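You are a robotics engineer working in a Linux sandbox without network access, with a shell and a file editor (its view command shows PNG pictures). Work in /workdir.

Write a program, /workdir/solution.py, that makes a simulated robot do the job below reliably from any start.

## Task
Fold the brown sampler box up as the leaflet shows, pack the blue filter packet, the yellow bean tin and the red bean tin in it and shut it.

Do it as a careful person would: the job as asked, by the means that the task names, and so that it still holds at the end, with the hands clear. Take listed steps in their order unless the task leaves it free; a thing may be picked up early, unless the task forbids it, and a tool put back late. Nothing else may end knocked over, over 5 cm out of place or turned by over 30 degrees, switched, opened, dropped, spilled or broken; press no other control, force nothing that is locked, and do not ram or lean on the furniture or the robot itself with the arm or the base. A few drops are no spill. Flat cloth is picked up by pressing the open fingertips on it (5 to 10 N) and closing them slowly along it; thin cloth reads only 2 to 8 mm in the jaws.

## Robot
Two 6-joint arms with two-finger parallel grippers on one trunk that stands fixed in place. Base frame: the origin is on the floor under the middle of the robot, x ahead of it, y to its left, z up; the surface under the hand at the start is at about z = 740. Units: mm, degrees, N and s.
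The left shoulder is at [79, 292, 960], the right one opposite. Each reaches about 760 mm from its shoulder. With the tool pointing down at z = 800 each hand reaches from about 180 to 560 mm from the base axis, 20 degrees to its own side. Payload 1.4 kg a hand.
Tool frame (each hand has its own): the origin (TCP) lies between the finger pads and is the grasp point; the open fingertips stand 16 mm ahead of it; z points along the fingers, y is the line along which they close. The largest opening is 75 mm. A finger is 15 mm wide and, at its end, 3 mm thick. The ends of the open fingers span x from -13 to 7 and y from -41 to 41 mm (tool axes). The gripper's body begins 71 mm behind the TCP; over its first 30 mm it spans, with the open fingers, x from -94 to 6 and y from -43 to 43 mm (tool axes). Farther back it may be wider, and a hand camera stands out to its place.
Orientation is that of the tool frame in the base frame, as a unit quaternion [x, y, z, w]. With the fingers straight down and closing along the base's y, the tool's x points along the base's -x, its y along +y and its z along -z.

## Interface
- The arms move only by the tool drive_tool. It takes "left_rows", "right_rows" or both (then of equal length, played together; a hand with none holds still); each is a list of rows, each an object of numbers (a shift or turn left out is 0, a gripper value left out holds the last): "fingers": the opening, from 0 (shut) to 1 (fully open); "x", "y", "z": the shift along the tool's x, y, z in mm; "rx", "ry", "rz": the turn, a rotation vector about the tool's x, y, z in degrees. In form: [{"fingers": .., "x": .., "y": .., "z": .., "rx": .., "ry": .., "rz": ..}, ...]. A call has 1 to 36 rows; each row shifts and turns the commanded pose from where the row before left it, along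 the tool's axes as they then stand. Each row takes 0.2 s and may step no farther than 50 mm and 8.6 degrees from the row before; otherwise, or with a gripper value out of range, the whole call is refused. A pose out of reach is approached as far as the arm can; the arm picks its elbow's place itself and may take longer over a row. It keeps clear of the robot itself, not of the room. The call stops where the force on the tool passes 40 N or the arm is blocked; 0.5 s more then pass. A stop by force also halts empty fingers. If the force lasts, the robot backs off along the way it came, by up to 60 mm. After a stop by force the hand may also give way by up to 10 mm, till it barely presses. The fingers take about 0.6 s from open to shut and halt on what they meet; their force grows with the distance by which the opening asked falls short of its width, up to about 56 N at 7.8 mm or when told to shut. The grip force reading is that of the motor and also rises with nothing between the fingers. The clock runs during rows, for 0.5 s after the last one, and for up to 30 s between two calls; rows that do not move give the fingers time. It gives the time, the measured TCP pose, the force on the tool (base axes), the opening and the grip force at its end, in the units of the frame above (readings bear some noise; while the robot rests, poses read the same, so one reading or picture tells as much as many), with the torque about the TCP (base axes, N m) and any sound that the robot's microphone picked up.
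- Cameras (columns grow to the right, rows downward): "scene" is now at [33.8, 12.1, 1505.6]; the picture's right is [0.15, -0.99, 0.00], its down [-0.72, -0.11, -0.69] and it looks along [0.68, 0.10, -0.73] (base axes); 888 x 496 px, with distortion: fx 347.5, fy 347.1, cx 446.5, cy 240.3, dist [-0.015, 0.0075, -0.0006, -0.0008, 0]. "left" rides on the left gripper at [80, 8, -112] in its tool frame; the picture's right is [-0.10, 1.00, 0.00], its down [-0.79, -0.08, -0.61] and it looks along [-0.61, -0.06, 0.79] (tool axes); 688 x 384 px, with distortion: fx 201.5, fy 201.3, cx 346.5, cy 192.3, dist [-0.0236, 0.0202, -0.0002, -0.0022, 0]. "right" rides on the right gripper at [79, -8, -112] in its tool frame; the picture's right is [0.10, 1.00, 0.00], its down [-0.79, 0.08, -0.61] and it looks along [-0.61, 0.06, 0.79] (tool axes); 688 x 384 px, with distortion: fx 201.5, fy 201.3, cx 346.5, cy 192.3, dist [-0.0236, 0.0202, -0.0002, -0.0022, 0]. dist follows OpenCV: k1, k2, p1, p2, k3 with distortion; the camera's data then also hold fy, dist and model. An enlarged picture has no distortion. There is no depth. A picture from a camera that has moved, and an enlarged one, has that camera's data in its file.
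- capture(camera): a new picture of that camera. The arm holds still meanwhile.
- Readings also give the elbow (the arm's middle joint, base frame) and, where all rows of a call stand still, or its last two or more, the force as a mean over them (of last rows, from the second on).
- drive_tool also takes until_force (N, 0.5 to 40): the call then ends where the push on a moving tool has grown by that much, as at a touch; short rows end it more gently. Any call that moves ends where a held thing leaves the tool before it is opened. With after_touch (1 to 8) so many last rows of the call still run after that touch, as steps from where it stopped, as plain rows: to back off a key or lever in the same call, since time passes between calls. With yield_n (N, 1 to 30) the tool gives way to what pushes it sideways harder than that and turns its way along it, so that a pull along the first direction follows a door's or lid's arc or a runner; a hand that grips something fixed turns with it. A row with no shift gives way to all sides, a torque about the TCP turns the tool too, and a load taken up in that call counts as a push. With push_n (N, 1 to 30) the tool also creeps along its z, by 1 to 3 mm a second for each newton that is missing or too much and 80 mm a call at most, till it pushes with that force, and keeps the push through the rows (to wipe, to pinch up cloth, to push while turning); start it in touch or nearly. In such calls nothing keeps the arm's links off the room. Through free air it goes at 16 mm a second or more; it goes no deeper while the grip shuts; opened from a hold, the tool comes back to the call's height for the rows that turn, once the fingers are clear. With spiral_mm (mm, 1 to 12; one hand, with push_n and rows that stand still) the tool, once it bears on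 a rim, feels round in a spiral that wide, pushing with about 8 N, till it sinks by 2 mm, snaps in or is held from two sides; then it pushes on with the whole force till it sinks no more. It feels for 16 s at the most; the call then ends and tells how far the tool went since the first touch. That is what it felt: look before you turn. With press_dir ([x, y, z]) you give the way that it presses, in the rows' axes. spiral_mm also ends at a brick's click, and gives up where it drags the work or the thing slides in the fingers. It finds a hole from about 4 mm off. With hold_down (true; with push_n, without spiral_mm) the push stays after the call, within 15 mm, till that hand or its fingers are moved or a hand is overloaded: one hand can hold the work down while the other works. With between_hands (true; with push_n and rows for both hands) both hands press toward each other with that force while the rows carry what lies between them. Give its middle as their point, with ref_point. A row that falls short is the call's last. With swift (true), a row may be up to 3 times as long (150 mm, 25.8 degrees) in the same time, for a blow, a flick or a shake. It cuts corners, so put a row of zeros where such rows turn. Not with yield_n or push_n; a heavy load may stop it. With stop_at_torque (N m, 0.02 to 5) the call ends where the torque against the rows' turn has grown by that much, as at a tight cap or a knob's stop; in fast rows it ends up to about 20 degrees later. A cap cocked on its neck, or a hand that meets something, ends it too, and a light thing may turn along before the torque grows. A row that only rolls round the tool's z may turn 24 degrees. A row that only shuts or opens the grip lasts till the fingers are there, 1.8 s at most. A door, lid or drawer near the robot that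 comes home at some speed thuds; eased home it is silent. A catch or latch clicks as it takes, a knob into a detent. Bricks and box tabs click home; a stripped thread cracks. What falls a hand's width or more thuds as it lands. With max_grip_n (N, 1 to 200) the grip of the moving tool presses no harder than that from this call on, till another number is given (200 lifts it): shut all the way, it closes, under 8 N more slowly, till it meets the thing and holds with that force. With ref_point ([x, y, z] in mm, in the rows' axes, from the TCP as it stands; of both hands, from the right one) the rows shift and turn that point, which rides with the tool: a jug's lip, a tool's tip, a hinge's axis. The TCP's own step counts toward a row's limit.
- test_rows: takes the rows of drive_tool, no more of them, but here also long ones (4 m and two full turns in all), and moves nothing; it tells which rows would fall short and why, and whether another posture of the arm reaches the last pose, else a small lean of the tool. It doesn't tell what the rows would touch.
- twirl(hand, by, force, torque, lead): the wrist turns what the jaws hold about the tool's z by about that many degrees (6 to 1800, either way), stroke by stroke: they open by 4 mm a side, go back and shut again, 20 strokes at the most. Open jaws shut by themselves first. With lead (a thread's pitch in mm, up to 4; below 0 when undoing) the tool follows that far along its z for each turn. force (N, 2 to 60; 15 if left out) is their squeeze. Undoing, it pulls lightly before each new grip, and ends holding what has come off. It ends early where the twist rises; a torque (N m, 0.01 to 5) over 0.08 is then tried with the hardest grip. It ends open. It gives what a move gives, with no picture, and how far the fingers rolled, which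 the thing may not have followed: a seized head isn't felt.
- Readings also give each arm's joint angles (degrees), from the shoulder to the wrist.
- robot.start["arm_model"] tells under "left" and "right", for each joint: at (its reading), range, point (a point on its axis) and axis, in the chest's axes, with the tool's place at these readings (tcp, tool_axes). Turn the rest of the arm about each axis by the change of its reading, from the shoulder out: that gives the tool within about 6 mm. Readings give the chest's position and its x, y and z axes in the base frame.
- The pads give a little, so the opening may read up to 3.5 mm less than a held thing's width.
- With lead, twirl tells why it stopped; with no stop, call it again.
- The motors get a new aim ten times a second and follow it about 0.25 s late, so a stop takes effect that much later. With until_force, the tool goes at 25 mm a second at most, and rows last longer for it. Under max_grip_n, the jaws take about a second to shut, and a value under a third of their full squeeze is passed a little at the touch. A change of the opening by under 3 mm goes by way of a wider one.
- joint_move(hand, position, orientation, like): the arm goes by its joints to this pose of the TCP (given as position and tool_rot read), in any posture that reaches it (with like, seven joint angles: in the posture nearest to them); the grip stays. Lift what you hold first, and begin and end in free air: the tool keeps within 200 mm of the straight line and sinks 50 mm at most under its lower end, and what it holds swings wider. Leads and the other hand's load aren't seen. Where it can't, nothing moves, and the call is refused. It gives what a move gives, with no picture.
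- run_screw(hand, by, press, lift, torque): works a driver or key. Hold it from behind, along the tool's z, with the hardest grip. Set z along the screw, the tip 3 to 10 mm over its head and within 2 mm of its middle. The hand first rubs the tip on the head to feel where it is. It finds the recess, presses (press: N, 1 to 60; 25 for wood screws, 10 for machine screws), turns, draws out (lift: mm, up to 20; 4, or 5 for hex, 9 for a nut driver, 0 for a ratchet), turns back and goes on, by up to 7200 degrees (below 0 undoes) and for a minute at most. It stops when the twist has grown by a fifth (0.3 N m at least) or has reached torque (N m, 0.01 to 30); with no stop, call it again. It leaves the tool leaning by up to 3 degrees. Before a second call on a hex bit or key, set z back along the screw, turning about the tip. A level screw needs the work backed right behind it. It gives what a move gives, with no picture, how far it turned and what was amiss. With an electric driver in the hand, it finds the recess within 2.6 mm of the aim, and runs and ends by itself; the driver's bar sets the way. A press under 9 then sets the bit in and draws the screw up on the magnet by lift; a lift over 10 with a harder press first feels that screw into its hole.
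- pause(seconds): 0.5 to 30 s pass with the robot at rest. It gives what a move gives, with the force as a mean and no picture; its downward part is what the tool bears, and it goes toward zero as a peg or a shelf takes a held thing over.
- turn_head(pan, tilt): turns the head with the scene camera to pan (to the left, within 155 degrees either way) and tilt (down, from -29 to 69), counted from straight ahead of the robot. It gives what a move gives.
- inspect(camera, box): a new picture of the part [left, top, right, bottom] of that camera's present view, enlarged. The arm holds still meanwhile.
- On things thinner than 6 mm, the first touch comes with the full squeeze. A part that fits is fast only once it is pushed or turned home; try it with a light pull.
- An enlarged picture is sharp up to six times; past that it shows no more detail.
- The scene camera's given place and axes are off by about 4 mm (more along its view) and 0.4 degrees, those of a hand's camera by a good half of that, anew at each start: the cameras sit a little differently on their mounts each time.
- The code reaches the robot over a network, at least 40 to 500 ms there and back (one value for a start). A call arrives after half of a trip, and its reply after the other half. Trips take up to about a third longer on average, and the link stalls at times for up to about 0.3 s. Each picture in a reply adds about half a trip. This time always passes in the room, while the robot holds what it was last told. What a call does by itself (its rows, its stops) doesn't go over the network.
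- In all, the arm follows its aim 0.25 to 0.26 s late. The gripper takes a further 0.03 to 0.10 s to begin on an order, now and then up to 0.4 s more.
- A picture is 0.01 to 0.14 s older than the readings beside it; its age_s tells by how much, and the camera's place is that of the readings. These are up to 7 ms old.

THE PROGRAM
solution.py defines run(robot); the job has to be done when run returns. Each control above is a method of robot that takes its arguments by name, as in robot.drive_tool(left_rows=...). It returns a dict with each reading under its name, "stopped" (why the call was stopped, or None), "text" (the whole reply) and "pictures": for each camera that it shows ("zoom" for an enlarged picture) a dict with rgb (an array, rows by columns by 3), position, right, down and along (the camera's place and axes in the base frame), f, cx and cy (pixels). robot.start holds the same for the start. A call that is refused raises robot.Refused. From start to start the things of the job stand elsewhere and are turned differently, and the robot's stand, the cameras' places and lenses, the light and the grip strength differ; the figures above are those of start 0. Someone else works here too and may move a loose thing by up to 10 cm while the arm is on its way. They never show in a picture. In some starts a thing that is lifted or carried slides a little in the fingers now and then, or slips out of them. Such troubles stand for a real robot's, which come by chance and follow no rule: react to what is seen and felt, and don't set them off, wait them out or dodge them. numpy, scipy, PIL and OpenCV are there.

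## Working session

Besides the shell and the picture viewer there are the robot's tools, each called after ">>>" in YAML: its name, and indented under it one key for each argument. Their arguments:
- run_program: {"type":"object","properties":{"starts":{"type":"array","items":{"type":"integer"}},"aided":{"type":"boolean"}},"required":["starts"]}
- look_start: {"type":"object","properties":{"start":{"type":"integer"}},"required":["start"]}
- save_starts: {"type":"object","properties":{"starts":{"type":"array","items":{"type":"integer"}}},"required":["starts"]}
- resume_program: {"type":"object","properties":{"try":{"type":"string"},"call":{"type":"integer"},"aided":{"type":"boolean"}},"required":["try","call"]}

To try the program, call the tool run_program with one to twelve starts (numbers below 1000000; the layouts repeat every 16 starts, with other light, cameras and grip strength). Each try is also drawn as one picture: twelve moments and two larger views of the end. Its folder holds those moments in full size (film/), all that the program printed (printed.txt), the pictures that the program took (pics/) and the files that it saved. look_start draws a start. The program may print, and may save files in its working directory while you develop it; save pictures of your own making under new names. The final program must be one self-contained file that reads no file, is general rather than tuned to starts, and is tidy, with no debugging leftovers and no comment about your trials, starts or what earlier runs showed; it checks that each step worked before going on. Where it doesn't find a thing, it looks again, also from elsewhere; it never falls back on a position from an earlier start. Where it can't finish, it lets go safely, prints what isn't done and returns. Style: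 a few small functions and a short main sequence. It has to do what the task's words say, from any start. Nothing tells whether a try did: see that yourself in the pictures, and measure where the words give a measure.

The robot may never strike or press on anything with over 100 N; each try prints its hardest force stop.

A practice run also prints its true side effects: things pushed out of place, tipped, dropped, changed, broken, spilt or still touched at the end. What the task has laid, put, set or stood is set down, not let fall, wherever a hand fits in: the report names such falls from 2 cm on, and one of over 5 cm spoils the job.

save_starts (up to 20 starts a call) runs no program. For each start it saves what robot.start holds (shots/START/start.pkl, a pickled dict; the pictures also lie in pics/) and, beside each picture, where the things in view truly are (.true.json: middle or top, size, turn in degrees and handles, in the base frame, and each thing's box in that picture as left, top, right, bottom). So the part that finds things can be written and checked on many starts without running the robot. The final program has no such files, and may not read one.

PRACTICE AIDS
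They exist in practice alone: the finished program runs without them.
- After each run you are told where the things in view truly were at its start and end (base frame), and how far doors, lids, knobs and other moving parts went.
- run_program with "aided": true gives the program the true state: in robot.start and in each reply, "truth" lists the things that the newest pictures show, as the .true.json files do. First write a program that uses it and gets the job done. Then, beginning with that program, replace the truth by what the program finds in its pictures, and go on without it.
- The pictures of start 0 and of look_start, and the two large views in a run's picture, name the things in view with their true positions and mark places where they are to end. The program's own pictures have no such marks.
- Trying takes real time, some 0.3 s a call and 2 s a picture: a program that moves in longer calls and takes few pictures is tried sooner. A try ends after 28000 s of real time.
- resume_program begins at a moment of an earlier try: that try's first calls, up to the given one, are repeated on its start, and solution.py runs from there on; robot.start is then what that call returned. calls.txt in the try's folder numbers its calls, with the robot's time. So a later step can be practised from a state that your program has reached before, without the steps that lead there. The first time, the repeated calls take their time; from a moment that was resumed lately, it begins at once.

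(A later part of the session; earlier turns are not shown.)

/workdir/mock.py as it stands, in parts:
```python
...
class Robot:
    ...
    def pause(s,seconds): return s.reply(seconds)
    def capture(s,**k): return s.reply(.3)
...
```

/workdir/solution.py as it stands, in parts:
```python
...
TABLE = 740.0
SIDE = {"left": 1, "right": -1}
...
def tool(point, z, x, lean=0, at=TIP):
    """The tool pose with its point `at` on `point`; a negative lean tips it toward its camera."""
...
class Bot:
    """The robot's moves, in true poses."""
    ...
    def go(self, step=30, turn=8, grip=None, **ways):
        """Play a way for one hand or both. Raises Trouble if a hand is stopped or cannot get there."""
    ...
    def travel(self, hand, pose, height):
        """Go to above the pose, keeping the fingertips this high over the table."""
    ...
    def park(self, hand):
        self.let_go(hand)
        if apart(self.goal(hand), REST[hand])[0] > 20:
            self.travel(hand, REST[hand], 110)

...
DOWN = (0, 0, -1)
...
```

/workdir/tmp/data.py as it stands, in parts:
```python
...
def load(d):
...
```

```bash
cd /workdir && sed -n 1330,1740p solution.py
```

```text
def latch_front(bot, scene, offset):
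    """Squeeze the inner wall against the ears, and stroke it down in a light grip till its tabs click home."""
    def astride_wall(z, width, gap=0, push=0):
        way = jaws(over_front(scene, offset, 0), (1.4 + gap, z), 0, max(width or 0, 9.8), 1, (0, -push))
        return way._replace(width=width)

    bot.go(left=[astride_wall(z, width, 1.1) for z, width in ((19, 35), (17, 31), (15, 27), (15, 23))]
           + [astride_wall(z, width, 0.6) for z, width in ((16, 19), (17, 15), (17, 11))])
    if bot.miss("left") > 14:
        raise Trouble("the inner wall does not go down")
    for _ in range(3):
        bot.go(left=[astride_wall(17, 0), 0, 0], grip=FULL_GRIP)
        if bot.width("left") < 5:
            raise Trouble("the front wall is not in the fingers")
        for z, width, push, grip in ((14, 7.5, 6, 6), (11, None, 16, 12), (24, 13, 0, 12)):
            if bot.clicks < 2:
                bot.go(left=astride_wall(z, width, 0, push), grip=grip)
        if bot.clicks > 1:
            break
    bot.go(left=[28, 28, astride_wall(22, None), 45, jaws(crease(scene.box, FRONT), (22, 95), 0, 45, 1)],
           step=15, grip=FULL_GRIP)


def roll_front(bot, scene):
    """Fold the front wall up and roll it over, starting from whatever state it is in."""
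    def beyond():
        return jaws(crease(scene.box, FRONT), (124, 0), 50, 6, 1).pose

    hold(bot, scene, "right", (0, -50, 3), 38)
    hover(bot, scene, "left", beyond(), 100)
    scene.expect({"front wall": scene.angles["front wall"]})
    bot.go(left=[aim(raised(beyond(), 40), width=0), raised(beyond(), 5)], grip=FULL_GRIP)
    offset, bot.clicks = bot.land("left", beyond()), 0
    if scene.angles["front wall"] < 20:
        raise_front(bot, scene, offset)
    else:
        bot.go(left=raised(beyond(), 25))
    (start_top if scene.bend("inner wall") < 60 else raise_front_again)(bot, scene, offset)
    if scene.bend("inner wall") < 90:
        bend_top(bot, scene, offset)
    else:
        catch_inner_wall(bot, scene, offset, 50, min(scene.bend("inner wall") - 50, 70))
    latch_front(bot, scene, offset)
    scene.expect({"front wall": 90})
    scene.look()


def press_front(bot, scene):
    """Press on the top of a front wall that stands but has not clicked."""
    scene.expect({"front wall": 90})
    press_on(bot, scene, "left", astride(crease(scene.box, FRONT), 1, (-6, 56), lean=-15), 22)
    bot.let_go("left")
    scene.look()


def lock_front(bot, scene):
    """Roll the front wall over till its tabs sit in the floor."""
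    if not front_stands(scene):
        roll_front(bot, scene)
    if front_stands(scene) and bot.clicks < 2:
        press_front(bot, scene)


def front_stands(scene):
    return scene.angles["front wall"] > 84 and scene.bend("inner wall") > 168


# ---------------------------------------------------------------- back wall and lid

SLANT = (0, -sin(50), -cos(50))  # the way of the left fingers at the lid's flap


def lid_frame(back, lid):
    """A frame on the crease between back wall and lid: -y along the lid, z off its inner face."""
    return pose_of(rx(-back), [0, -91.5, CARD / 2]) @ pose_of(rx(-lid), [0, -53.1, 0])


@in_place
def lift_lid(bot, scene):
    """Lift the lid off the table by its near wing, so that a finger can get behind it."""
    def pose(back, lid):
        return scene.box @ lid_frame(back, lid) @ tool([-82, -110, 20], DOWN, [0, -1, 0], -45)

    back, lid = scene.angles["back wall"], scene.angles["lid"]
    bot.park("right")
    hold(bot, scene, "left", (0, 45, 3), 25)
    hover(bot, scene, "right", pose(back, lid), 100)
    scene.expect({"lid": 0})
    bot.go(right=[aim(raised(pose(back, lid), 45), width=30), pose(back, lid), 0], grip=FULL_GRIP)
    if bot.width("right") < 1.2:
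        raise Trouble("the wing is not in the fingers")
    bot.go(right=[pose(*angles) for angles in np.linspace((back, lid), (50, 6), 8)[1:]])
    bot.call("pause", seconds=5)
    bot.go(right=[pose(*angles) for angles in np.linspace((50, 6), (26, 1), 4)[1:]])
    clear = pose(26, 1) @ twist([0, 0, -50, 0, 0, 0])
    bot.go(right=[24, 24, clear, raised(clear, 40)])
    scene.look()


def behind_lid(scene, back, lid, gap=0, press=0):
    """The shut fingers of the right hand at the lid's outer face, or at its upper edge while it leans back."""
    frame = lid_frame(back, lid)
    if back + lid < 90:
        point = apply(frame, [0, -172, 0]) + [0, -4.4 - gap, -30]
    else:
        point = apply(frame, [0, -142, -4.4 * sin(back + lid) - 1.4 * cos(back + lid) ** 2 - gap])
    return aim(scene.box @ tool(point, [0, sin(16), -cos(16)], [-1, 0, 0]), scene.box[:3, :3] @ frame[:3, 2] * press)


def push_lid(bot, scene, to):
    """Get behind the lid, push the back wall upright and bend the lid over by `to`; gives the angles on the way."""
    start = np.array([scene.angles["back wall"], scene.angles["lid"]])
    hover(bot, scene, "right", behind_lid(scene, *start, 25).pose, 235 * sin(min(start.sum(), 90)) + 25)
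    scene.expect({"lid": start[1]})
    middle = np.array([90, max(15, start[1])])
    angles = [*np.linspace(start, middle, 8), *np.linspace(middle, (90, to), int(abs(to - middle[1]) / 7) + 1)[1:]]
    bot.go(right=[behind_lid(scene, *start, 25)._replace(width=0)], grip=FULL_GRIP)
    bot.go(right=[behind_lid(scene, *pair, 0, 1.2) for pair in angles], step=20)
    if bot.miss("right") > 14:
        raise Trouble("the lid does not follow")
    return angles


@in_place
def raise_back(bot, scene):
    """Stand the back wall up, with the lid on it, long enough to crease it."""
    hold(bot, scene, "left", (0, 45, 3), 25)
    angles = push_lid(bot, scene, 15)
    bot.call("pause", seconds=15)
    bot.go(right=[behind_lid(scene, *pair) for pair in angles[::-1] if pair[0] > 50]
           + [behind_lid(scene, 45, 3, 20), raised(behind_lid(scene, 45, 3, 20).pose, 70)], step=20)
    scene.look()


def on_flap(scene, shift, lid, flap):
    """The shut fingers of the left hand on the outer face of the lid's flap."""
    frame = lid_frame(90, lid) @ pose_of(rx(-flap), [0, -171.9, 0])
    pose = scene.box @ tool(apply(frame, [0, -27, 0]) + shift, SLANT, [-1, 0, 0])
    return aim(pose, scene.box[:3, :3] @ frame[:3, 2] * 2)


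def lead_flap(bot, scene, shift):
    """Bend the flap inward while the lid comes down; tells whether it has passed the front wall."""
    flap = scene.bend("lid flap")
    before = shifted(on_flap(scene, shift, 62, flap).pose, [0, 25, 0])
    bot.go(right=behind_lid(scene, 90, 64, 0, 1.2),
           left=[bot.goal("left"), shifted(bot.goal("left"), [0, 35, 20]), before])
    for stations in (((62, flap), (63, flap + 8), (65, 98), (67, 106), (70, 113)),
                     ((72, 115), (74, 115), (76, 115), (79, 115))):
        bot.go(right=[behind_lid(scene, 90, lid + 3, 0, 2) for lid, _ in stations],
               left=[on_flap(scene, shift, *angles) for angles in stations])
    return bot.miss("right") < 9.5


@in_place
def tuck_lid(bot, scene):
    """Bend the lid over with one hand while the other leads its flap inside the front wall."""
    bot.park("right")
    offset = press_on(bot, scene, "left", scene.box @ tool([0, 82, 57], SLANT, [-1, 0, 0]), 8)
    push_lid(bot, scene, 64)
    bot.arms["left"].holding = None
    if not any(lead_flap(bot, scene, (0, -more, offset - more)) for more in (0, 7, 12)):
        raise Trouble("the flap does not go in")
    bot.go(left=shifted(bot.goal("left"), -90 * bot.goal("left")[:3, 2]), step=15)
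    bot.go(right=behind_lid(scene, 90, 87, 0, 3), step=6)
    if bot.miss("right") > 13:
        raise Trouble("the lid does not go in")
    press_lid(bot, scene, 93, 5)


def press_lid(bot, scene, angle, press):
    """Press the tucked lid level with the walls, and give its creases time to set."""
    scene.expect({"lid": 90})
    bot.go(right=behind_lid(scene, 90, angle, 0, press), step=6)
    bot.call("pause", seconds=15)
    bot.go(right=[behind_lid(scene, 90, 90, gap) for gap in (0, 15, 40, 80)], step=8)
    bot.call("pause", seconds=3)
    scene.look()


def shut_lid(bot, scene):
    """Tuck the lid in, or press it down if it is tucked in already."""
    if lid_bend(scene) < 168:
        return tuck_lid(bot, scene)
    hover(bot, scene, "right", behind_lid(scene, 90, 80, 25).pose, 130)
    bot.go(right=behind_lid(scene, 90, 80, 25)._replace(width=0), grip=FULL_GRIP)
    press_lid(bot, scene, 91, 10)


def lid_bend(scene):
    return scene.angles["back wall"] + scene.angles["lid"]


def lid_shut(scene):
    return scene.angles["back wall"] > 82 and lid_bend(scene) > 177


# ---------------------------------------------------------------- the goods

# Where each is to lie in the box, and the way in which the fingers close on it there.
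PLACES = {"blue filter packet": (-33, 30, 90), "yellow bean tin": (43, 28, 90), "red bean tin": (0, -40, 0)}


def grip_on(lean, tilt=0, offset=0):
    """The tool's pose on a good, in a frame under the good whose x is the way in which the fingers close."""
    height = 5 + max(0, -lean - 45) + abs(tilt) / 4
    return tool([0, offset, height], [sin(tilt), 0, -cos(tilt)], [0, 1, 0], lean)


PLAIN_GRIP = grip_on(-22)  # the wedge-shaped fingers stand evenly about their tips


def all_grips(name):
    """Ways to take a good that lies very near or very far, the plainest first."""
    choices = product((-22, -32, -40, -46, -50, -5, 10, 25), (0, -4, 4, -8, 8), (0, 4 if "tin" in name else 18))
    return [grip_on(*choice) for choice in sorted(choices, key=lambda c: abs(c[0] + 22) + 3 * abs(c[1]) + c[2])]


def room_at(bot, scene, name, pose):
    """The room that the left arm has in this pose, and that its fingers and camera have among the other goods."""
    parts = apply(pose, [[0, 42, 16], [0, -42, 16], CAMERA])
    gaps = [(norm(parts - [*other[:2], TABLE + 10], axis=1) - [40, 40, 65]).min()
            for key, other in scene.goods.items() if key != name]
    return min(bot.arms["left"].room(pose), *gaps)


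def best_grasp(bot, scene, name, grips):
    """The good's frame and the first of the grips that there is room for, or None."""
    x, y, yaw = scene.goods[name]
    places = [on_table(x, y, yaw + turn) for turn in range(0, 360, 15 if "tin" in name else 180)]
    for grip in grips:
        place = max(places, key=lambda place: room_at(bot, scene, name, place @ grip))
        if room_at(bot, scene, name, place @ grip) > 3:
            return place, grip
    return None


def draw_nearer(bot, scene, name):
    """Hook the shut fingers behind the near end of a good that lies badly for a grasp, and pull it round."""
    arm, (x, y, yaw) = bot.arms["left"], scene.goods[name]
    heading = np.degrees(np.arctan2(y - arm.base[1], x - arm.base[0]))
    yaw = heading + (50 if "tin" in name else (yaw - heading + 90) % 180 - 90)
    end = 0 if "tin" in name else 18 * np.sign(yaw - heading)
    points = apply(on_table(x, y, yaw), [[across, end, 7] for across in (52, 20, -15)])

    def poses(facing):
        return [arm.within_reach(tool(point, DOWN, rz(heading) @ [0, facing, 0], -22)) for point in points]

    way = poses(best_facing(arm, poses))
    bot.travel("left", way[0], 70)
    bot.go(left=[aim(raised(way[0], 30), width=0), *way, raised(way[-1], 60)], step=12, grip=FULL_GRIP)
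    bot.park("left")
    scene.find_goods()


def pick(bot, scene, name, grips):
    """Lift a good with the left hand, watching it on the way down; gives the grip that it took."""
    bot.let_go("left")
    for _ in range(4):
        place, grip = best_grasp(bot, scene, name, grips) or (None, None)
        if place is None:
            raise Trouble(f"the {name} is out of reach")
        bot.travel("left", place @ grip, 75)
        for height in (70, 30):
            bot.go(left=aim(raised(place @ grip, height), width=75), step=15, grip=FULL_GRIP)
            scene.look_at_good(name)
            x, y, yaw = scene.goods[name]
            if norm(place[:2, 3] - [x, y]) > 15:
                break
            place = on_table(x, y, yaw_of(place) + ("tin" not in name) * ((yaw - yaw_of(place) + 90) % 180 - 90))
        else:
            pose = raised(place @ grip, CARD * scene.in_box(place[:, 3]))
            bot.go(left=[raised(pose, 25), pose], step=7)
            bot.go(left=0, grip=20)
            bot.go(left=raised(pose, 30), step=15)
            check_held(bot, name)
            return grip
    raise Trouble(f"the {name} does not stay put")


def check_held(bot, name):
    bot.arms["left"].holding = "good" if 44 < bot.width("left") < 60 else None
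    if not bot.arms["left"].holding:
        raise Trouble(f"the {name} is not in the fingers")


def put(bot, scene, name, place, grip):
    """Carry the held good to the place, no higher than needed, set it down and let go."""
    pose, start = place @ grip, bot.goal("left")
    height = 68 if scene.in_box(pose[:, 3]) or scene.in_box(start[:, 3]) else 30
    bot.go(left=[raised(start, max(0, pose[2, 3] + height - start[2, 3])), raised(pose, height)], step=25)
    check_held(bot, name)
    bot.go(left=[raised(pose, 12), raised(pose, 1)], step=10)
    bot.release("left")
    scene.goods[name] = np.r_[place[:2, 3], yaw_of(place)]
    scene.look_at_good(name)


def is_aside(bot, scene, name):
    return scene.goods[name][1] > scene.row - 20 and best_grasp(bot, scene, name, [PLAIN_GRIP]) is not None


def set_aside(bot, scene, name):
    """Move a good out of the way of the folding, to a free place on the left that is in easy reach."""
    if best_grasp(bot, scene, name, all_grips(name)) is None:
        return draw_nearer(bot, scene, name)
    grip = pick(bot, scene, name, all_grips(name))
    others = np.array([good[:2] for key, good in scene.goods.items() if key != name])
    now = yaw_of(bot.goal("left") @ inv(grip))
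    places = [on_table(x, scene.row, now + turn) for x in range(int(max(scene.near + 48, 320)), 600, 10)
              if norm(others - [x, scene.row], axis=1).min() > 88 for turn in sorted(range(-150, 151, 15), key=abs)]
    place = max(places, key=lambda place: min(8, room_at(bot, scene, name, place @ grip),
                                              room_at(bot, scene, name, place @ PLAIN_GRIP)))
    put(bot, scene, name, place, grip)


def is_packed(scene, name):
    x, y, _ = apply(inv(scene.box), [*scene.goods[name][:2], TABLE])
    return np.hypot(x - PLACES[name][0], y - PLACES[name][1]) < 12


@in_place
def pack(bot, scene, name):
    """Carry a good over the front wall to its place in the box."""
    bot.park("right")
    if best_grasp(bot, scene, name, [PLAIN_GRIP]) is None:
        return set_aside(bot, scene, name)
    pick(bot, scene, name, [PLAIN_GRIP])
    x, y, closing = PLACES[name]
    if not scene.in_box(scene.goods[name]):
        bot.go(left=scene.box @ pose_of(rz(closing), [x, 180, 30]) @ PLAIN_GRIP, step=25)
        scene.locate()
    put(bot, scene, name, scene.box @ pose_of(rz(closing), [x, y, CARD]), PLAIN_GRIP)


# ---------------------------------------------------------------- the job

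def repeat(bot, scene, what, done, action, *arguments, tries=4):
    """Do an action until the pictures show that it has worked."""
    for _ in range(tries):
        if done():
            return
        try:
            action(bot, scene, *arguments)
        except Trouble:
            bot.back_off()
            scene.look_again()
    if not done():
        raise GiveUp(what)


def fold(bot, scene, name, least, action, *arguments):
    """Work on a panel till it stands at the least angle; each further go asks a little less."""
    aims = iter(least - 1.5 * np.arange(7))
    repeat(bot, scene, f"folding the {name}", lambda: scene.bend(name) > next(aims), action, name, *arguments, tries=6)


def make_room(bot, scene):
    for name in sorted(GOODS, key=lambda name: norm(scene.goods[name][:2] - bot.arms["left"].base[:2])):
        repeat(bot, scene, f"setting the {name} aside", lambda: is_aside(bot, scene, name), set_aside, name, tries=6)
    repeat(bot, scene, "placing the blank", lambda: stands_at(scene, scene.home), bring_home)


def fold_tray(bot, scene):
    fold(bot, scene, "near wall", 87, fold_wall, (60, 55, 3), 157, 17)
    fold(bot, scene, "far wall", 87, fold_wall, (-40, 55, 3), 154, 16)
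    loosen(bot, scene, "inner wall", FLAPS["inner wall"], 19)
    fold(bot, scene, "far front ear", 82, turn_ear)
    fold(bot, scene, "near front ear", 82, turn_ear)
    repeat(bot, scene, "locking the front wall", lambda: front_stands(scene), lock_front)
    fold(bot, scene, "near back ear", 85, turn_ear)
    fold(bot, scene, "far back ear", 85, turn_ear)


def fold_lid(bot, scene):
    repeat(bot, scene, "moving the tray", lambda: stands_at(scene, scene.second_home), move_over)
    fold(bot, scene, "near wing", 87, fold_flap, 1, (64, -160, 3), 172, 1.5)
    fold(bot, scene, "far wing", 87, fold_flap, -1, (-50, -162, 3), 170, 1.5)
    fold(bot, scene, "lid flap", 73, fold_flap, -1, (0, -165, 3), 161, 0)
    repeat(bot, scene, "lifting the lid", lambda: lid_bend(scene) > 10, lift_lid)
    repeat(bot, scene, "raising the back wall", lambda: lid_bend(scene) > 32, raise_back, tries=3)


def pack_and_shut(bot, scene):
    for name in GOODS:
        repeat(bot, scene, f"packing the {name}", lambda: is_packed(scene, name), pack, name, tries=6)
    scene.look()
    scene.find_goods()
    for name in GOODS:
        repeat(bot, scene, f"packing the {name}", lambda: scene.in_box(scene.goods[name]), pack, name)
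    repeat(bot, scene, "shutting the lid", lambda: lid_shut(scene), shut_lid)


def run(robot):
    bot = Bot(robot)
    try:
        scene = Scene(bot)
        make_room(bot, scene)
        fold_tray(bot, scene)
        fold_lid(bot, scene)
        pack_and_shut(bot, scene)
    except (GiveUp, Trouble) as failure:
        print(f"Not done: {failure}, and all that comes after it")
    bot.back_off()
```

```bash
cd /workdir && ls -la runs/058_start109 runs/056_start61 runs/057_start96; cat summ.py | head -60; cat src/z_debug.py | head -120; grep -rn "39\.[0-9]" --include=*.py --include=*.txt --include=*.md . 2>/dev/null | grep -i back | head
```

```text
runs/056_start61:
total 2020
drwxr-xr-x   2 agent agent    4096 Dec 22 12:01 .
drwxr-xr-x 155 agent agent    4096 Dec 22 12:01 ..
-rw-r--r--   1 agent agent   15213 Jan  1  1970 calls.txt
-rw-r--r--   1 agent agent 1319158 Jan  1  1970 film.png
-rw-r--r--   1 agent agent   53239 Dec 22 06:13 log.txt
-rw-r--r--   1 agent agent       0 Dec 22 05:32 printed.txt
-rw-r--r--   1 agent agent  575769 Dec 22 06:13 rec.pkl
-rw-r--r--   1 agent agent   86037 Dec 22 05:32 solution.py

runs/057_start96:
total 1612
drwxr-xr-x   2 agent agent    4096 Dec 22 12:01 .
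drwxr-xr-x 155 agent agent    4096 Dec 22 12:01 ..
-rw-r--r--   1 agent agent   15138 Jan  1  1970 calls.txt
-rw-r--r--   1 agent agent 1342504 Jan  1  1970 film.png
-rw-r--r--   1 agent agent   53159 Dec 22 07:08 log.txt
-rw-r--r--   1 agent agent       0 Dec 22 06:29 printed.txt
-rw-r--r--   1 agent agent  140804 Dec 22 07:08 rec.pkl
-rw-r--r--   1 agent agent   85323 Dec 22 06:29 solution.py

runs/058_start109:
total 2048
drwxr-xr-x   2 agent agent    4096 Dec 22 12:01 .
drwxr-xr-x 155 agent agent    4096 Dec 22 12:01 ..
-rw-r--r--   1 agent agent   13982 Jan  1  1970 calls.txt
-rw-r--r--   1 agent agent 1365675 Jan  1  1970 film.png
-rw-r--r--   1 agent agent   49492 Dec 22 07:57 log.txt
-rw-r--r--   1 agent agent       0 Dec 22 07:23 printed.txt
-rw-r--r--   1 agent agent  558613 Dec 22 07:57 rec.pkl
-rw-r--r--   1 agent agent   86393 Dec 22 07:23 solution.py
import sys,re,glob
KEY={"near wall":"nw","far wall":"fw","inner wall":"I","far front ear":"ffe","near front ear":"nfe","near back ear":"nbe","far back ear":"fbe","near wing":"nwi","far wing":"fwi","lid flap":"flap"}
for d in sorted(glob.glob("runs/%s_start*"%sys.argv[1]),key=lambda d:int(d.split("start")[1])):
    if len(sys.argv)>2 and d.split("start")[1] not in sys.argv[2:]: continue
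    out=[];cur=None;A={}
    def close():
        if cur:
            w=cur[0];k=[v for n,v in KEY.items() if w.endswith(n)];g=lambda k:A.get(k,0)
            if w.startswith("lifting") and k: t="^%s%d"%(k[0],g(k[0])+(g("T") if k[0]=="I" else 0))
            elif k: t="%s=%d"%(k[0],g(k[0]))
            elif "front" in w: t="F%d/%d/%d"%(g("F"),g("T"),g("I"))
            elif "lid" in w or "back" in w: t="%s:B%d/L%d/f%d"%(w[:4],g("B"),g("L"),g("flap"))
            else: t=w[:4]+("-"+w.split()[2][0] if w[:4] in("sett","pack") else "")
            if not(w.startswith("folding") and cur[2]): out.append(t+cur[1])
    for l in open(d+"/log.txt"):
        if "LAYOUT" in l: out.append("h"+l.split()[-1][:3])
        if " SEE " in l: A={k:int(v) for k,v in re.findall(r"(\w+)=(-?\d+)",l.split("|")[0])}
        m=re.search(r"STEP (.*) (\d+) t (\d+)",l)
        if m:
            if cur and m[1].startswith("lifting") and m[2]=="0" and cur[0].startswith("folding") and cur[0][8:]==m[1][8:]: cur[2]=True;fold=cur[0]
            close();cur=[m[1],"",False]
        if ".clamp:" in l and cur and cur[0].startswith("lifting"): close();cur=[cur[0].replace("lifting","folding"),"",False]
        if "TROUBLE" in l and cur: cur[1]+="!(%s)"%re.sub(r"stopped in row \d+ |the ","",l.split("TROUBLE ")[1])[:26].strip()
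        if "GIVEUP" in l and cur: cur[1]+=" GIVEUP"
    close();print(d.split("_")[1]," ".join(out))
import pickle, sys, time
np.set_printoptions(precision=1, suppress=True, linewidth=200)
NAMES={"right side":"near wall","left side":"far wall","right front ear":"near front ear","left front ear":"far front ear","right back ear":"near back ear","left back ear":"far back ear","right lid wing":"near wing","left lid wing":"far wing"}
HINGES=list(NAMES.values())+["front wall","wall top","inner wall","back wall","lid","lid flap"]
SHORT=dict(zip(HINGES,"nw fw nfe ffe nbe fbe nwi fwi F T I B L flap".split()))
MOCK=False
LOG=open("log.txt","w");T0=time.time();BOT=[None];REC=[]
def log(*a): print(BOT[0].n if BOT[0] else 0,*a,file=LOG,flush=True)
def listed(truth): return {NAMES.get(t["name"][18:],t["name"][18:]):t["now"] for t in truth if "now" in t}
PlainBot=Bot
class Bot(PlainBot):
    def __init__(s,robot): s.n=0;BOT[0]=s;s.scene=None;s.truth=[];super().__init__(robot)
    def call(s,control,**kw):
        try: r=super().call(control,**kw)
        except Trouble as e: log("  REFUSED",str(e)[:150]);raise
        s.n+=1
        odd=[l[:230] for l in r["text"].split("\n") if l.startswith(("heard","stopped","left hand","right hand"))] if control in("drive_tool","joint_move","pause") else []
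        if odd: log("  TEXT",odd)
        if control in("capture","inspect") and not MOCK:
            s.truth=r.get("truth") or [];c=s.scene;cam=kw["camera"];pic=r["pictures"]["zoom" if control=="inspect" else cam];f=sys._getframe(1);who=[]
            while f and len(who)<6: who.append(f.f_code.co_name);f=f.f_back
            REC.append(dict(n=s.n,cam=cam,zoom=control=="inspect",who=who,pic={k:v for k,v in pic.items() if k!="rgb"},truth=s.truth,box=c.box,angles=dict(c.angles),touched=list(c.touched),goods=dict(c.goods),lens=c.lens,tones=dict(c.card_tones),
                arms={h:dict(error=a.error.copy(),mount=a.mount) for h,a in s.arms.items()}));pickle.dump(REC,open("rec.pkl","wb"))
        return r
    def go(s,*a,**kw):
        f=sys._getframe(1);f=f.f_back if f.f_code.co_name in("land","lift","travel") else f
        try: super().go(*a,**kw)
        finally:
            for h in SIDE:
                if h in kw:
                    Bi=inv(s.scene.box) if s.scene.box is not None else np.eye(4);T=s.pose(h);G=s.goal(h);r=s.reading
                    log("   .%s:%d"%(f.f_code.co_name,f.f_lineno-f.f_code.co_firstlineno),h[0],"tip",apply(Bi@T,TIP),"e",Bi[:3,:3]@(apply(T,TIP)-apply(G,TIP)),"%.1f"%apart(T,G)[1],"F",(Bi[:3,:3]@r[h+"_ft_force"]).round().astype(int),"w",r[h+"_grip_width"],"g",r[h+"_grip_force"])
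            if not MOCK and s.robot.start.get("truth") and f.f_code.co_name in("start_top","raise_front_again","bend_top","catch_inner_wall","latch_front","tuck_lid","lead_flap") and "left" in kw:
                A=listed(s.call("capture",camera="left")["truth"])
                log("    PEEK"," ".join("%s=%.0f"%(SHORT[k],A[k]) for k in(("back wall","lid","lid flap","near wing","far wing") if f.f_code.co_name in("tuck_lid","lead_flap") else("near wall","far wall","front wall","wall top","inner wall")) if k in A))
PlainScene=Scene
class Scene(PlainScene):
    def __init__(s,bot): bot.scene=s;s.off=np.zeros(3);s.first=True;super().__init__(bot)
    def box_error(s):
        t=[t for t in s.bot.truth if t["name"]=="brown sampler box"]
        return np.r_[s.box[:2,3]-t[0]["centre"][:2],(yaw_of(s.box)-t[0]["yaw"])%360-180]-s.off if t else np.zeros(3)
    def learn_arm(s,hand):
        if s.first: s.first=False;s.off=s.box_error();log("LAYOUT","-","-",s.box[:2,3],"%.0f"%yaw_of(s.box),"off",s.off,"near far row",s.near,s.far,s.row,"home",s.home[0,3])
        super().learn_arm(hand);log("CAL",hand,s.bot.arms[hand].error,"%.2f"%s.card_tones[hand])
    def read_box(s,*a):
        old=s.box;names=list(unknown(s.touched));ok=super().read_box(*a);T=listed(s.bot.truth)
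        log("  SEE"," ".join("%s=%.0f"%(SHORT[k],v) for k,v in s.angles.items() if abs(v)>1),"| q %.2f"%Q[0],"true"," ".join("%s %.0f"%(SHORT[k],T[k]) for k in names if k in T),"| %s %.0f moved %s err %s"%(s.box[:2,3],yaw_of(s.box),untwist(inv(old)@s.box)[[0,1,5]],s.box_error()));return ok
    def locate(s):
        d=super().locate();log("  LOC q %.2f moved %.1f err"%(Q[0],d),s.box_error());return d
    def find_good(s,sight,name,place,reach):
        ok=super().find_good(sight,name,place,reach);t=[t for t in s.bot.truth if t["name"]==name and "centre" in t]
        log("  GOOD",name[:3],ok,reach,s.goods.get(name),"err",*([s.goods[name][:2]-t[0]["centre"][:2]-s.off[:2],"%.0f"%(((s.goods[name][2]-t[0]["yaw"]+90)%180-90)*("blue" in name)),"z %.0f"%t[0]["centre"][2]] if t and ok else []));return ok
Q=[0];plain_track=track
def track(*a): r=plain_track(*a);Q[0]=r[0];return r
def repeat(bot, scene, what, done, action, *arguments, tries=4):
    for i in range(tries):
        if done(): return
        log("STEP",what,i,"t %.0f real %.0f cpu %.0f"%(bot.reading["t"],time.time()-T0,time.process_time()))
        try: action(bot,scene,*arguments)
        except Trouble as e:
            log("TROUBLE",str(e)[:150]);bot.back_off();scene.look_again()
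    if not done(): log("GIVEUP",what);raise GiveUp(what)

plain_stance=stance
def stance(arm,frame):
    r=plain_stance(arm,frame)
    if sys._getframe(1).f_code.co_name=="pinch": log("  STANCE",r[0],r[1],"%.0f"%r[2])
    return r
./runs/008_start6/log.txt:29:76 back right tip [-139.3  -41.7    6.7] err [-55.6  -1.6 -37.8] F [ 1.5  1.5 -1.7] w 74.9  
./runs/003_start0/printed.txt:1:[{"name": "brown sampler box", "centre": [498.0, -94.0, 741.0], "size": [173.0, 183.0, 3.0], "yaw": 160.0, "tilt": 0, "foot_top_z": [740.0, 743.0]}, {"name": "blue filter packet", "centre": [612.0, 196.0, 749.0], "size": [52.0, 72.0, 18.0], "yaw": -138.0, "tilt": 0, "foot_top_z": [740.0, 758.0]}, {"name": "brown sampler box inside", "top": [497.0, -96.0, 743.0], "size": [146.0, 146.0], "yaw": 160.0}, {"name": "yellow bean tin", "centre": [403.0, 151.0, 750.0], "size": [54.0, 54.0, 20.0], "yaw": 87.0, "tilt": 0, "foot_top_z": [740.0, 760.0]}, {"name": "red bean tin", "centre": [701.0, 77.0, 750.0], "size": [54.0, 54.0, 20.0], "yaw": -99.0, "tilt": 0, "foot_top_z": [740.0, 760.0]}, {"name": "brown sampler box lid flap", "centre": [384.0, -414.0, 741.0], "handles": [[379.0, -428.0, 741.0]], "moves": "turns", "axis": [-0.94, 0.34, 0.0], "pivot": [391.0, -393.0, 741.0], "now": 0.0, "shut_open": [90.0, 0.0]}, {"name": "brown sampler box right lid wing", "centre": [322.0, -281.0, 741.0], "handles": [[303.0, -287.0, 741.0]], "moves": "turns", "axis": [0.34, 0.94, 0.0], "pivot": [343.0, -284.0, 741.0], "now": 0.0, "shut_open": [90.0, 0.0]}, {"name": "brown sampler box lid", "centre": [420.0, -312.0, 741.0], "moves": "turns", "axis": [-0.94, 0.34, 0.0], "pivot": [449.0, -230.0, 741.0], "now": 0.0, "shut_open": [90.0, 0.0]}, {"name": "brown sampler box left lid wing", "centre": [516.0, -350.0, 741.0], "handles":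 [[527.0, -367.0, 741.0]], "moves": "turns", "axis": [-0.34, -0.94, 0.0], "pivot": [498.0, -339.0, 741.0], "now": 0.0, "shut_open": [90.0, 0.0]}, {"name": "brown sampler box right front ear", "centre": [431.0, 55.0, 741.0], "handles": [[443.0, 75.0, 741.0]], "moves": "turns", "axis": [0.94, -0.34, 0.0], "pivot": [421.0, 27.0, 741.0], "now": -0.0, "shut_open": [90.0, 0.0]}, {"name": "brown sampler box right back ear", "centre": [352.0, -167.0, 741.0], "handles": [[349.0, -189.0, 741.0]], "moves": "turns", "axis": [-0.94, 0.34, 0.0], "pivot": [361.0, -139.0, 741.0], "now": 0.0, "shut_open": [90.0, 0.0]}, {"name": "brown sampler box back wall", "centre": [458.0, -205.0, 741.0], "moves": "turns", "axis": [-0.94, 0.34, 0.0], "pivot": [467.0, -180.0, 741.0], "now": -0.0, "shut_open": [90.0, 0.0]}, {"name": "brown sampler box inner wall", "centre": [558.0, 73.0, 741.0], "handles": [[564.0, 90.0, 741.0]], "moves": "turns", "axis": [0.94, -0.34, 0.0], "pivot": [549.0, 49.0, 741.0], "now": -0.0, "shut_open": [90.0, 0.0]}]
./runs/057_start102/log.txt:504:560    .raise_back:5 r tip [  -1.3 -270.5  205.6] e [-1.3 -1.9 -1.1] 0.5 F [ 0  0 -1] w 0.3 g 39.2
./runs/007_start6/log.txt:42:89 back right tip [-108.2  -39.6   46.9] err [0.1 0.4 1.2] F [ 2.   1.3 -0.9] w 0.0  
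./runs/053_start22/log.txt:405:484    .back_off:8 r tip [  29.3 -200.5  157. ] e [ 2.5 -1.3 -0.4] 0.5 F [-2 -4 -2] w 39.9 g 0.0
./runs/052_start14/log.txt:505:594    .back_off:8 r tip [ -6.5  39.7 137.3] e [-5.6  0.9 -8.6] 1.3 F [-1  0 -2] w 20.0 g 0.0
./runs/020_start6/log.txt:24:70 back r tip [-86.8 -20.9  41.1] err [-0.3 -0.9 -0.5] 0.5 F [ 2.3  2.2 -1.6] w 0.1 g 39.7 
```

```bash
cd /workdir && python3 - <<'E'
import pickle,glob
for d in sorted(glob.glob('runs/058_*'))+sorted(glob.glob('runs/056_*'))[:5]:
    R=pickle.load(open(d+'/rec.pkl','rb'))
    print('==',d,R[-1]['n'])
    for part in ('back wall','lid','lid flap'):
        seen=[(r['n'],r['cam'],t['now']) for r in R for t in r['truth'] if t['name']=='brown sampler box '+part]
        print('  ',part,seen[-5:])
E
grep -n "PEEK\|SEE" runs/058_start109/log.txt | tail -8 | cut -c1-220
```

```text
== runs/058_start109 635
   back wall [(571, 'left', 39.2), (573, 'scene', 39.2), (586, 'left', 38.6), (591, 'scene', 38.6), (595, 'left', 38.6)]
   lid [(618, 'left', 80.2), (620, 'left', 70.1), (622, 'left', 76.8), (624, 'left', 84.0), (626, 'left', 84.2)]
   lid flap [(618, 'left', 75.9), (620, 'left', 75.4), (622, 'left', 90.9), (624, 'left', 95.0), (626, 'left', 91.9)]
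== runs/058_start110 757
   back wall [(683, 'scene', 39.5), (687, 'left', 39.5), (689, 'scene', 39.5), (707, 'scene', 37.4), (711, 'left', 37.4)]
   lid [(740, 'left', 78.9), (742, 'left', 69.6), (744, 'left', 76.6), (746, 'left', 83.9), (748, 'left', 83.9)]
   lid flap [(740, 'left', 90.2), (742, 'left', 79.4), (744, 'left', 90.4), (746, 'left', 93.0), (748, 'left', 92.0)]
== runs/058_start111 736
   back wall [(676, 'left', 37.0), (679, 'left', 37.0), (681, 'left', 37.0), (686, 'scene', 37.0), (690, 'left', 37.0)]
   lid [(719, 'left', 79.2), (721, 'left', 71.0), (723, 'left', 77.5), (725, 'left', 85.4), (727, 'left', 85.4)]
   lid flap [(719, 'left', 91.3), (721, 'left', 79.4), (723, 'left', 90.4), (725, 'left', 97.5), (727, 'left', 91.6)]
== runs/058_start112 679
   back wall [(642, 'left', 90.4), (665, 'left', 84.5), (667, 'left', 85.7), (669, 'left', 86.8), (671, 'left', 86.8)]
   lid [(661, 'scene', 39.7), (665, 'left', 66.8), (667, 'left', 74.8), (669, 'left', 82.8), (671, 'left', 82.9)]
   lid flap [(661, 'scene', 78.5), (665, 'left', 78.3), (667, 'left', 102.5), (669, 'left', 102.3), (671, 'left', 92.1)]
== runs/058_start116 795
   back wall [(641, 'scene', 37.2), (645, 'left', 37.2), (745, 'left', 68.9), (747, 'left', 70.5), (749, 'left', 72.7)]
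   lid [(777, 'scene', 45.4), (781, 'left', 67.6), (783, 'left', 75.9), (785, 'left', 84.0), (787, 'left', 84.2)]
   lid flap [(777, 'scene', 81.9), (781, 'left', 81.5), (783, 'left', 103.2), (785, 'left', 102.9), (787, 'left', 91.9)]
== runs/058_start120 657
   back wall [(624, 'left', 37.9), (643, 'left', 90.5), (645, 'left', 85.9), (647, 'left', 86.8), (649, 'left', 88.1)]
   lid [(639, 'scene', -0.6), (643, 'left', 61.2), (645, 'left', 74.8), (647, 'left', 83.1), (649, 'left', 82.9)]
   lid flap [(639, 'scene', 79.8), (643, 'left', 79.8), (645, 'left', 97.8), (647, 'left', 98.2), (649, 'left', 93.4)]
== runs/058_start124 728
   back wall [(660, 'scene', 39.3), (671, 'left', 38.7), (673, 'left', 38.7), (678, 'scene', 38.7), (682, 'left', 38.7)]
   lid [(711, 'left', 79.4), (713, 'left', 70.1), (715, 'left', 76.8), (717, 'left', 84.1), (719, 'left', 84.1)]
   lid flap [(711, 'left', 91.3), (713, 'left', 80.8), (715, 'left', 90.8), (717, 'left', 93.7), (719, 'left', 92.0)]
== runs/056_start61 686
   back wall [(607, 'left', 39.7), (615, 'left', 39.7), (618, 'left', 39.7), (620, 'left', 39.7), (628, 'left', 39.7)]
   lid [(668, 'scene', 42.5), (672, 'left', 67.1), (674, 'left', 75.4), (676, 'left', 83.7), (678, 'left', 83.8)]
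   lid flap [(668, 'scene', 78.5), (672, 'left', 78.2), (674, 'left', 98.8), (676, 'left', 100.0), (678, 'left', 92.0)]
== runs/056_start62 732
   back wall [(664, 'left', 39.6), (666, 'left', 39.6), (674, 'left', 36.8), (687, 'left', 36.8), (700, 'left', 36.8)]
   lid [(714, 'scene', -0.8), (718, 'left', 60.4), (720, 'left', 72.2), (722, 'left', 83.5), (724, 'left', 83.2)]
   lid flap [(714, 'scene', 80.5), (718, 'left', 80.5), (720, 'left', 116.7), (722, 'left', 116.2), (724, 'left', 92.7)]
== runs/056_start63 664
   back wall [(611, 'left', 39.2), (619, 'left', 39.2), (622, 'left', 39.2), (624, 'left', 39.2), (632, 'left', 39.2)]
   lid [(646, 'scene', -0.3), (650, 'left', 61.3), (652, 'left', 74.7), (654, 'left', 84.1), (656, 'left', 84.0)]
   lid flap [(646, 'scene', 78.1), (650, 'left', 78.1), (652, 'left', 105.6), (654, 'left', 107.5), (656, 'left', 92.1)]
== runs/056_start64 652
   back wall [(580, 'scene', 39.3), (594, 'left', 39.3), (607, 'left', 39.3), (612, 'left', 39.3), (620, 'left', 39.3)]
   lid [(634, 'scene', -0.3), (638, 'left', 60.3), (640, 'left', 71.7), (642, 'left', 82.1), (644, 'left', 82.2)]
   lid flap [(634, 'scene', 78.7), (638, 'left', 78.7), (640, 'left', 115.2), (642, 'left', 114.2), (644, 'left', 92.3)]
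== runs/056_start65 766
   back wall [(708, 'left', 39.2), (710, 'left', 39.2), (724, 'left', 39.2), (726, 'left', 39.2), (734, 'left', 39.2)]
   lid [(748, 'scene', -0.3), (752, 'left', 60.3), (754, 'left', 71.7), (756, 'left', 84.3), (758, 'left', 84.0)]
   lid flap [(748, 'scene', 80.7), (752, 'left', 80.7), (754, 'left', 116.5), (756, 'left', 114.2), (758, 'left', 92.4)]
553:614     PEEK L=61 flap=79 nwi=90 fwi=91
556:616     PEEK L=76 flap=79 nwi=90 fwi=91
559:618     PEEK L=80 flap=76 nwi=90 fwi=91
562:620     PEEK L=70 flap=75 nwi=90 fwi=91
565:622     PEEK L=77 flap=91 nwi=90 fwi=91
568:624     PEEK L=84 flap=95 nwi=90 fwi=91
570:626     PEEK L=84 flap=92 nwi=90 fwi=91
575:635   SEE F=90 T=80 I=100 B=89 L=91 flap=79 nw=88 nfe=88 nbe=84 nwi=90 fw=93 ffe=88 fbe=95 fwi=92 | q 0.59 true  | [385.6  20.4] 0 moved [  0.  -12.3   0.3] err [-2.2 -0.7  0.3]
```

```bash
cd /workdir && cat solution_clean_059.py > solution.py && cat >> solution.py <<'E'


def run(robot):
    robot.pause(seconds=30)
    start = dict(robot.pause(seconds=30))
    start["pictures"] = {h: robot.capture(camera=h)["pictures"][h] for h in SIDE}

    class Wrap:
        def __getattr__(self, key):
            return start if key == "start" else getattr(robot, key)

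    bot = Bot(Wrap())
    for hand, ys in (("right", (-230, -170, -120)), ("left", (250, 190))):
        for y in ys:
            for x, height in ((377, 90), (320, 90)):
                try:
                    bot.travel(hand, tool([x, y, TABLE + height], DOWN, [0, SIDE[hand], 0]), height)
                    bot.go(**{hand: 75})
                except Trouble as e:
                    print("trouble", e)
                r = robot.capture(camera=hand)
                print(hand, x, y, {t["name"][18:]: t["now"] for t in r["truth"] if "now" in t})
        bot.park(hand)
E
python3 -c "import solution"
```

```text
(no output)
```

>>> resume_program:
  try: "059_start125"
  call: 635
  aided: true

```text
start 125: the program ran to its end; ended at 1187 s after 38 calls; force stops 6, the hardest at 54 N; side effects: sampler filters was dropped, not set down; picture: runs/060_start125/film.png
truly, at the start (base frame, mm): brown sampler box middle [422.0, -241.0, 741.0], turned 164.0 degrees; blue filter packet middle [451.0, 220.0, 749.0], turned 8.0 degrees; brown sampler box inside top [422.0, -243.0, 743.0], turned 164.0 degrees; yellow bean tin middle [463.0, 128.0, 750.0], turned -31.0 degrees; red bean tin middle [625.0, 106.0, 750.0], turned 63.0 degrees; brown sampler box right front ear middle [346.0, -97.0, 741.0], turned to -0.0 degrees (shut 90.0, open 0.0); brown sampler box right side middle [313.0, -210.0, 741.0], turned to 0.0 degrees (shut 90.0, open 0.0); brown sampler box front wall middle [455.0, -128.0, 741.0], turned to -0.0 degrees (shut 90.0, open 0.0); brown sampler box wall top middle [463.0, -99.0, 741.0], turned to -0.0 degrees (shut 90.0, open 0.0); brown sampler box inner wall middle [471.0, -71.0, 741.0], turned to -0.0 degrees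 (shut 90.0, open 0.0); brown sampler box right back ear middle [281.0, -323.0, 741.0], turned to 0.0 degrees (shut 90.0, open 0.0); brown sampler box back wall middle [389.0, -355.0, 741.0], turned to -0.0 degrees (shut 90.0, open 0.0); brown sampler box left front ear middle [563.0, -160.0, 741.0], turned to -0.0 degrees (shut 90.0, open 0.0); brown sampler box left side middle [531.0, -273.0, 741.0], turned to 0.0 degrees (shut 90.0, open 0.0); brown sampler box right lid wing middle [258.0, -438.0, 741.0], turned to 0.0 degrees (shut 90.0, open 0.0); brown sampler box left back ear middle [498.0, -386.0, 741.0], turned to 0.0 degrees (shut 90.0, open 0.0)
truly, at the end (base frame, mm): brown sampler box middle [305.0, -172.0, 741.0], turned 166.0 degrees; blue filter packet middle [333.0, 74.0, 749.0], turned -92.0 degrees; brown sampler box inside top [305.0, -173.0, 743.0], turned 166.0 degrees; yellow bean tin middle [423.0, 55.0, 750.0], turned -56.0 degrees; red bean tin middle [378.0, -22.0, 750.0], turned 23.0 degrees; brown sampler box lid flap middle [222.0, -501.0, 742.0], turned to 0.1 degrees (shut 90.0, open 0.0); brown sampler box lid middle [248.0, -396.0, 741.0], turned to -0.0 degrees (shut 90.0, open 0.0); brown sampler box left lid wing middle [347.0, -424.0, 742.0], turned to 0.0 degrees (shut 90.0, open 0.0); brown sampler box right lid wing middle [148.0, -374.0, 742.0], turned to 0.7 degrees (shut 90.0, open 0.0); brown sampler box left back ear middle [349.0, -298.0, 771.0], turned to 38.1 degrees (shut 90.0, open 0.0); brown sampler box right back ear middle [212.0, -246.0, 778.0], turned to 77.4 degrees (shut 90.0, open 0.0); brown sampler box back wall middle [276.0, -286.0, 741.0], turned to 0.0 degrees (shut 90.0, open 0.0); brown sampler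 box left side middle [393.0, -194.0, 768.0], turned to 80.3 degrees (shut 90.0, open 0.0); brown sampler box right side middle [210.0, -148.0, 766.0], turned to 65.1 degrees (shut 90.0, open 0.0)
truly, parts that move: brown sampler box right front ear turns from 90 (shut) to 0 (open) degrees: -0 at the start, -1.3 to 159.2 on the way, 87.9 at the end; brown sampler box right side turns from 90 (shut) to 0 (open) degrees: 0 at the start, 0 to 87.4 on the way, 65.1 at the end; brown sampler box front wall turns from 90 (shut) to 0 (open) degrees: -0 at the start, -0.3 to 122.3 on the way, 43.8 at the end; brown sampler box wall top turns from 90 (shut) to 0 (open) degrees: -0 at the start, -0.3 to 76.7 on the way, 40.3 at the end; brown sampler box inner wall turns from 90 (shut) to 0 (open) degrees: -0 at the start, -0.5 to 35 on the way, 14.6 at the end; brown sampler box right back ear turns from 90 (shut) to 0 (open) degrees: 0 at the start, -1.3 to 158.8 on the way, 77.4 at the end; brown sampler box back wall turns from 90 (shut) to 0 (open) degrees: -0 at the start, -0.3 to 0.6 on the way, 0 at the end; brown sampler box left front ear turns from 90 (shut) to 0 (open) degrees: -0 at the start, -30.3 to 161.1 on the way, 93.3 at the end
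right 377 -230 {'left side': 80.3, 'left back ear': 38.1, 'left front ear': 93.3, 'back wall': 0.0, 'right back ear': 77.4, 'inner wall': 14.6, 'front wall': 43.8, 'wall top': 40.3, 'right side': 65.1, 'right front ear': 87.9, 'left lid wing': 0.0}
right 320 -230 {'left back ear': 38.1, 'left side': 80.3, 'back wall': 0.0, 'right back ear': 77.4, 'left front ear': 93.3, 'right side': 65.1, 'inner wall': 14.6, 'front wall': 43.8, 'right front ear': 87.9, 'wall top': 40.3, 'lid': -0.0}
right 377 -170 {'left side': 80.3, 'left front ear': 93.3, 'inner wall': 14.6, 'front wall': 43.8, 'wall top': 40.3, 'left back ear': 38.1, 'right front ear': 87.9, 'back wall': 0.0, 'right side': 65.1, 'right back ear': 77.4, 'left lid wing': 0.0}
right 320 -170 {'left side': 80.3, 'left front ear': 93.3, 'inner wall': 14.6, 'front wall': 43.8, 'right front ear': 87.9, 'right side': 65.1, 'wall top': 40.3, 'left back ear': 38.1, 'right back ear': 77.4, 'back wall': 0.0, 'lid': -0.0}
right 377 -120 {'left front ear': 93.3, 'inner wall': 14.6, 'left side': 80.3, 'wall top': 40.3, 'front wall': 43.8, 'right front ear': 87.9, 'right side': 65.1, 'left back ear': 38.1, 'right back ear': 77.4, 'back wall': 0.0, 'left lid wing': 0.0}
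right 320 -120 {'inner wall': 14.6, 'left front ear': 93.3, 'wall top': 40.3, 'front wall': 43.8, 'right front ear': 87.9, 'left side': 80.3, 'right side': 65.1, 'right back ear': 77.4, 'left back ear': 38.1, 'back wall': 0.0, 'lid': -0.0}
left 377 250 {'lid flap': 0.1, 'lid': -0.0, 'left lid wing': 0.0, 'right lid wing': 0.7, 'inner wall': 14.6, 'wall top': 40.3, 'left back ear': 38.1, 'right back ear': 77.4, 'back wall': 0.0, 'front wall': 43.8, 'right front ear': 87.9}
left 320 250 {'lid flap': 0.1, 'lid': -0.0, 'left lid wing': 0.0, 'right lid wing': 0.7, 'inner wall': 14.6, 'wall top': 40.3, 'left back ear': 38.1, 'front wall': 43.8, 'right back ear': 77.4, 'back wall': 0.0, 'right front ear': 87.9}
left 377 190 {'inner wall': 14.6, 'wall top': 40.3, 'lid flap': 0.1, 'front wall': 43.8, 'lid': -0.0, 'left lid wing': 0.0, 'right front ear': 87.9, 'right lid wing': 0.7, 'left front ear': 93.3, 'left back ear': 38.1, 'right back ear': 77.4}
left 320 190 {'inner wall': 14.6, 'wall top': 40.3, 'lid flap': 0.1, 'front wall': 43.8, 'right front ear': 87.9, 'lid': -0.0, 'left lid wing': 0.0, 'right lid wing': 0.7, 'left front ear': 93.3, 'left back ear': 38.1, 'right back ear': 77.4}
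```

```bash
cd /workdir && cp solution.py tmp/probe_end.py && cp solution_clean_059.py solution.py && md5sum solution.py && ls -d runs/060* && cat runs/060*/printed.txt && ls runs/060*/pics
```

```text
8fbf12139c4918803c4726cf07b8cb8c  solution.py
runs/060_start125
right 377 -230 {'left side': 80.3, 'left back ear': 38.1, 'left front ear': 93.3, 'back wall': 0.0, 'right back ear': 77.4, 'inner wall': 14.6, 'front wall': 43.8, 'wall top': 40.3, 'right side': 65.1, 'right front ear': 87.9, 'left lid wing': 0.0}
right 320 -230 {'left back ear': 38.1, 'left side': 80.3, 'back wall': 0.0, 'right back ear': 77.4, 'left front ear': 93.3, 'right side': 65.1, 'inner wall': 14.6, 'front wall': 43.8, 'right front ear': 87.9, 'wall top': 40.3, 'lid': -0.0}
right 377 -170 {'left side': 80.3, 'left front ear': 93.3, 'inner wall': 14.6, 'front wall': 43.8, 'wall top': 40.3, 'left back ear': 38.1, 'right front ear': 87.9, 'back wall': 0.0, 'right side': 65.1, 'right back ear': 77.4, 'left lid wing': 0.0}
right 320 -170 {'left side': 80.3, 'left front ear': 93.3, 'inner wall': 14.6, 'front wall': 43.8, 'right front ear': 87.9, 'right side': 65.1, 'wall top': 40.3, 'left back ear': 38.1, 'right back ear': 77.4, 'back wall': 0.0, 'lid': -0.0}
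right 377 -120 {'left front ear': 93.3, 'inner wall': 14.6, 'left side': 80.3, 'wall top': 40.3, 'front wall': 43.8, 'right front ear': 87.9, 'right side': 65.1, 'left back ear': 38.1, 'right back ear': 77.4, 'back wall': 0.0, 'left lid wing': 0.0}
right 320 -120 {'inner wall': 14.6, 'left front ear': 93.3, 'wall top': 40.3, 'front wall': 43.8, 'right front ear': 87.9, 'left side': 80.3, 'right side': 65.1, 'right back ear': 77.4, 'left back ear': 38.1, 'back wall': 0.0, 'lid': -0.0}
left 377 250 {'lid flap': 0.1, 'lid': -0.0, 'left lid wing': 0.0, 'right lid wing': 0.7, 'inner wall': 14.6, 'wall top': 40.3, 'left back ear': 38.1, 'right back ear': 77.4, 'back wall': 0.0, 'front wall': 43.8, 'right front ear': 87.9}
left 320 250 {'lid flap': 0.1, 'lid': -0.0, 'left lid wing': 0.0, 'right lid wing': 0.7, 'inner wall': 14.6, 'wall top': 40.3, 'left back ear': 38.1, 'front wall': 43.8, 'right back ear': 77.4, 'back wall': 0.0, 'right front ear': 87.9}
left 377 190 {'inner wall': 14.6, 'wall top': 40.3, 'lid flap': 0.1, 'front wall': 43.8, 'lid': -0.0, 'left lid wing': 0.0, 'right front ear': 87.9, 'right lid wing': 0.7, 'left front ear': 93.3, 'left back ear': 38.1, 'right back ear': 77.4}
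left 320 190 {'inner wall': 14.6, 'wall top': 40.3, 'lid flap': 0.1, 'front wall': 43.8, 'right front ear': 87.9, 'lid': -0.0, 'left lid wing': 0.0, 'right lid wing': 0.7, 'left front ear': 93.3, 'left back ear': 38.1, 'right back ear': 77.4}
690_zoom.json
690_zoom.png
694_left.json
694_left.png
695_right.json
695_right.png
698_right.json
698_right.png
701_right.json
701_right.png
704_right.json
704_right.png
707_right.json
707_right.png
710_right.json
710_right.png
713_right.json
713_right.png
718_left.json
718_left.png
721_left.json
721_left.png
724_left.json
724_left.png
727_left.json
727_left.png
```

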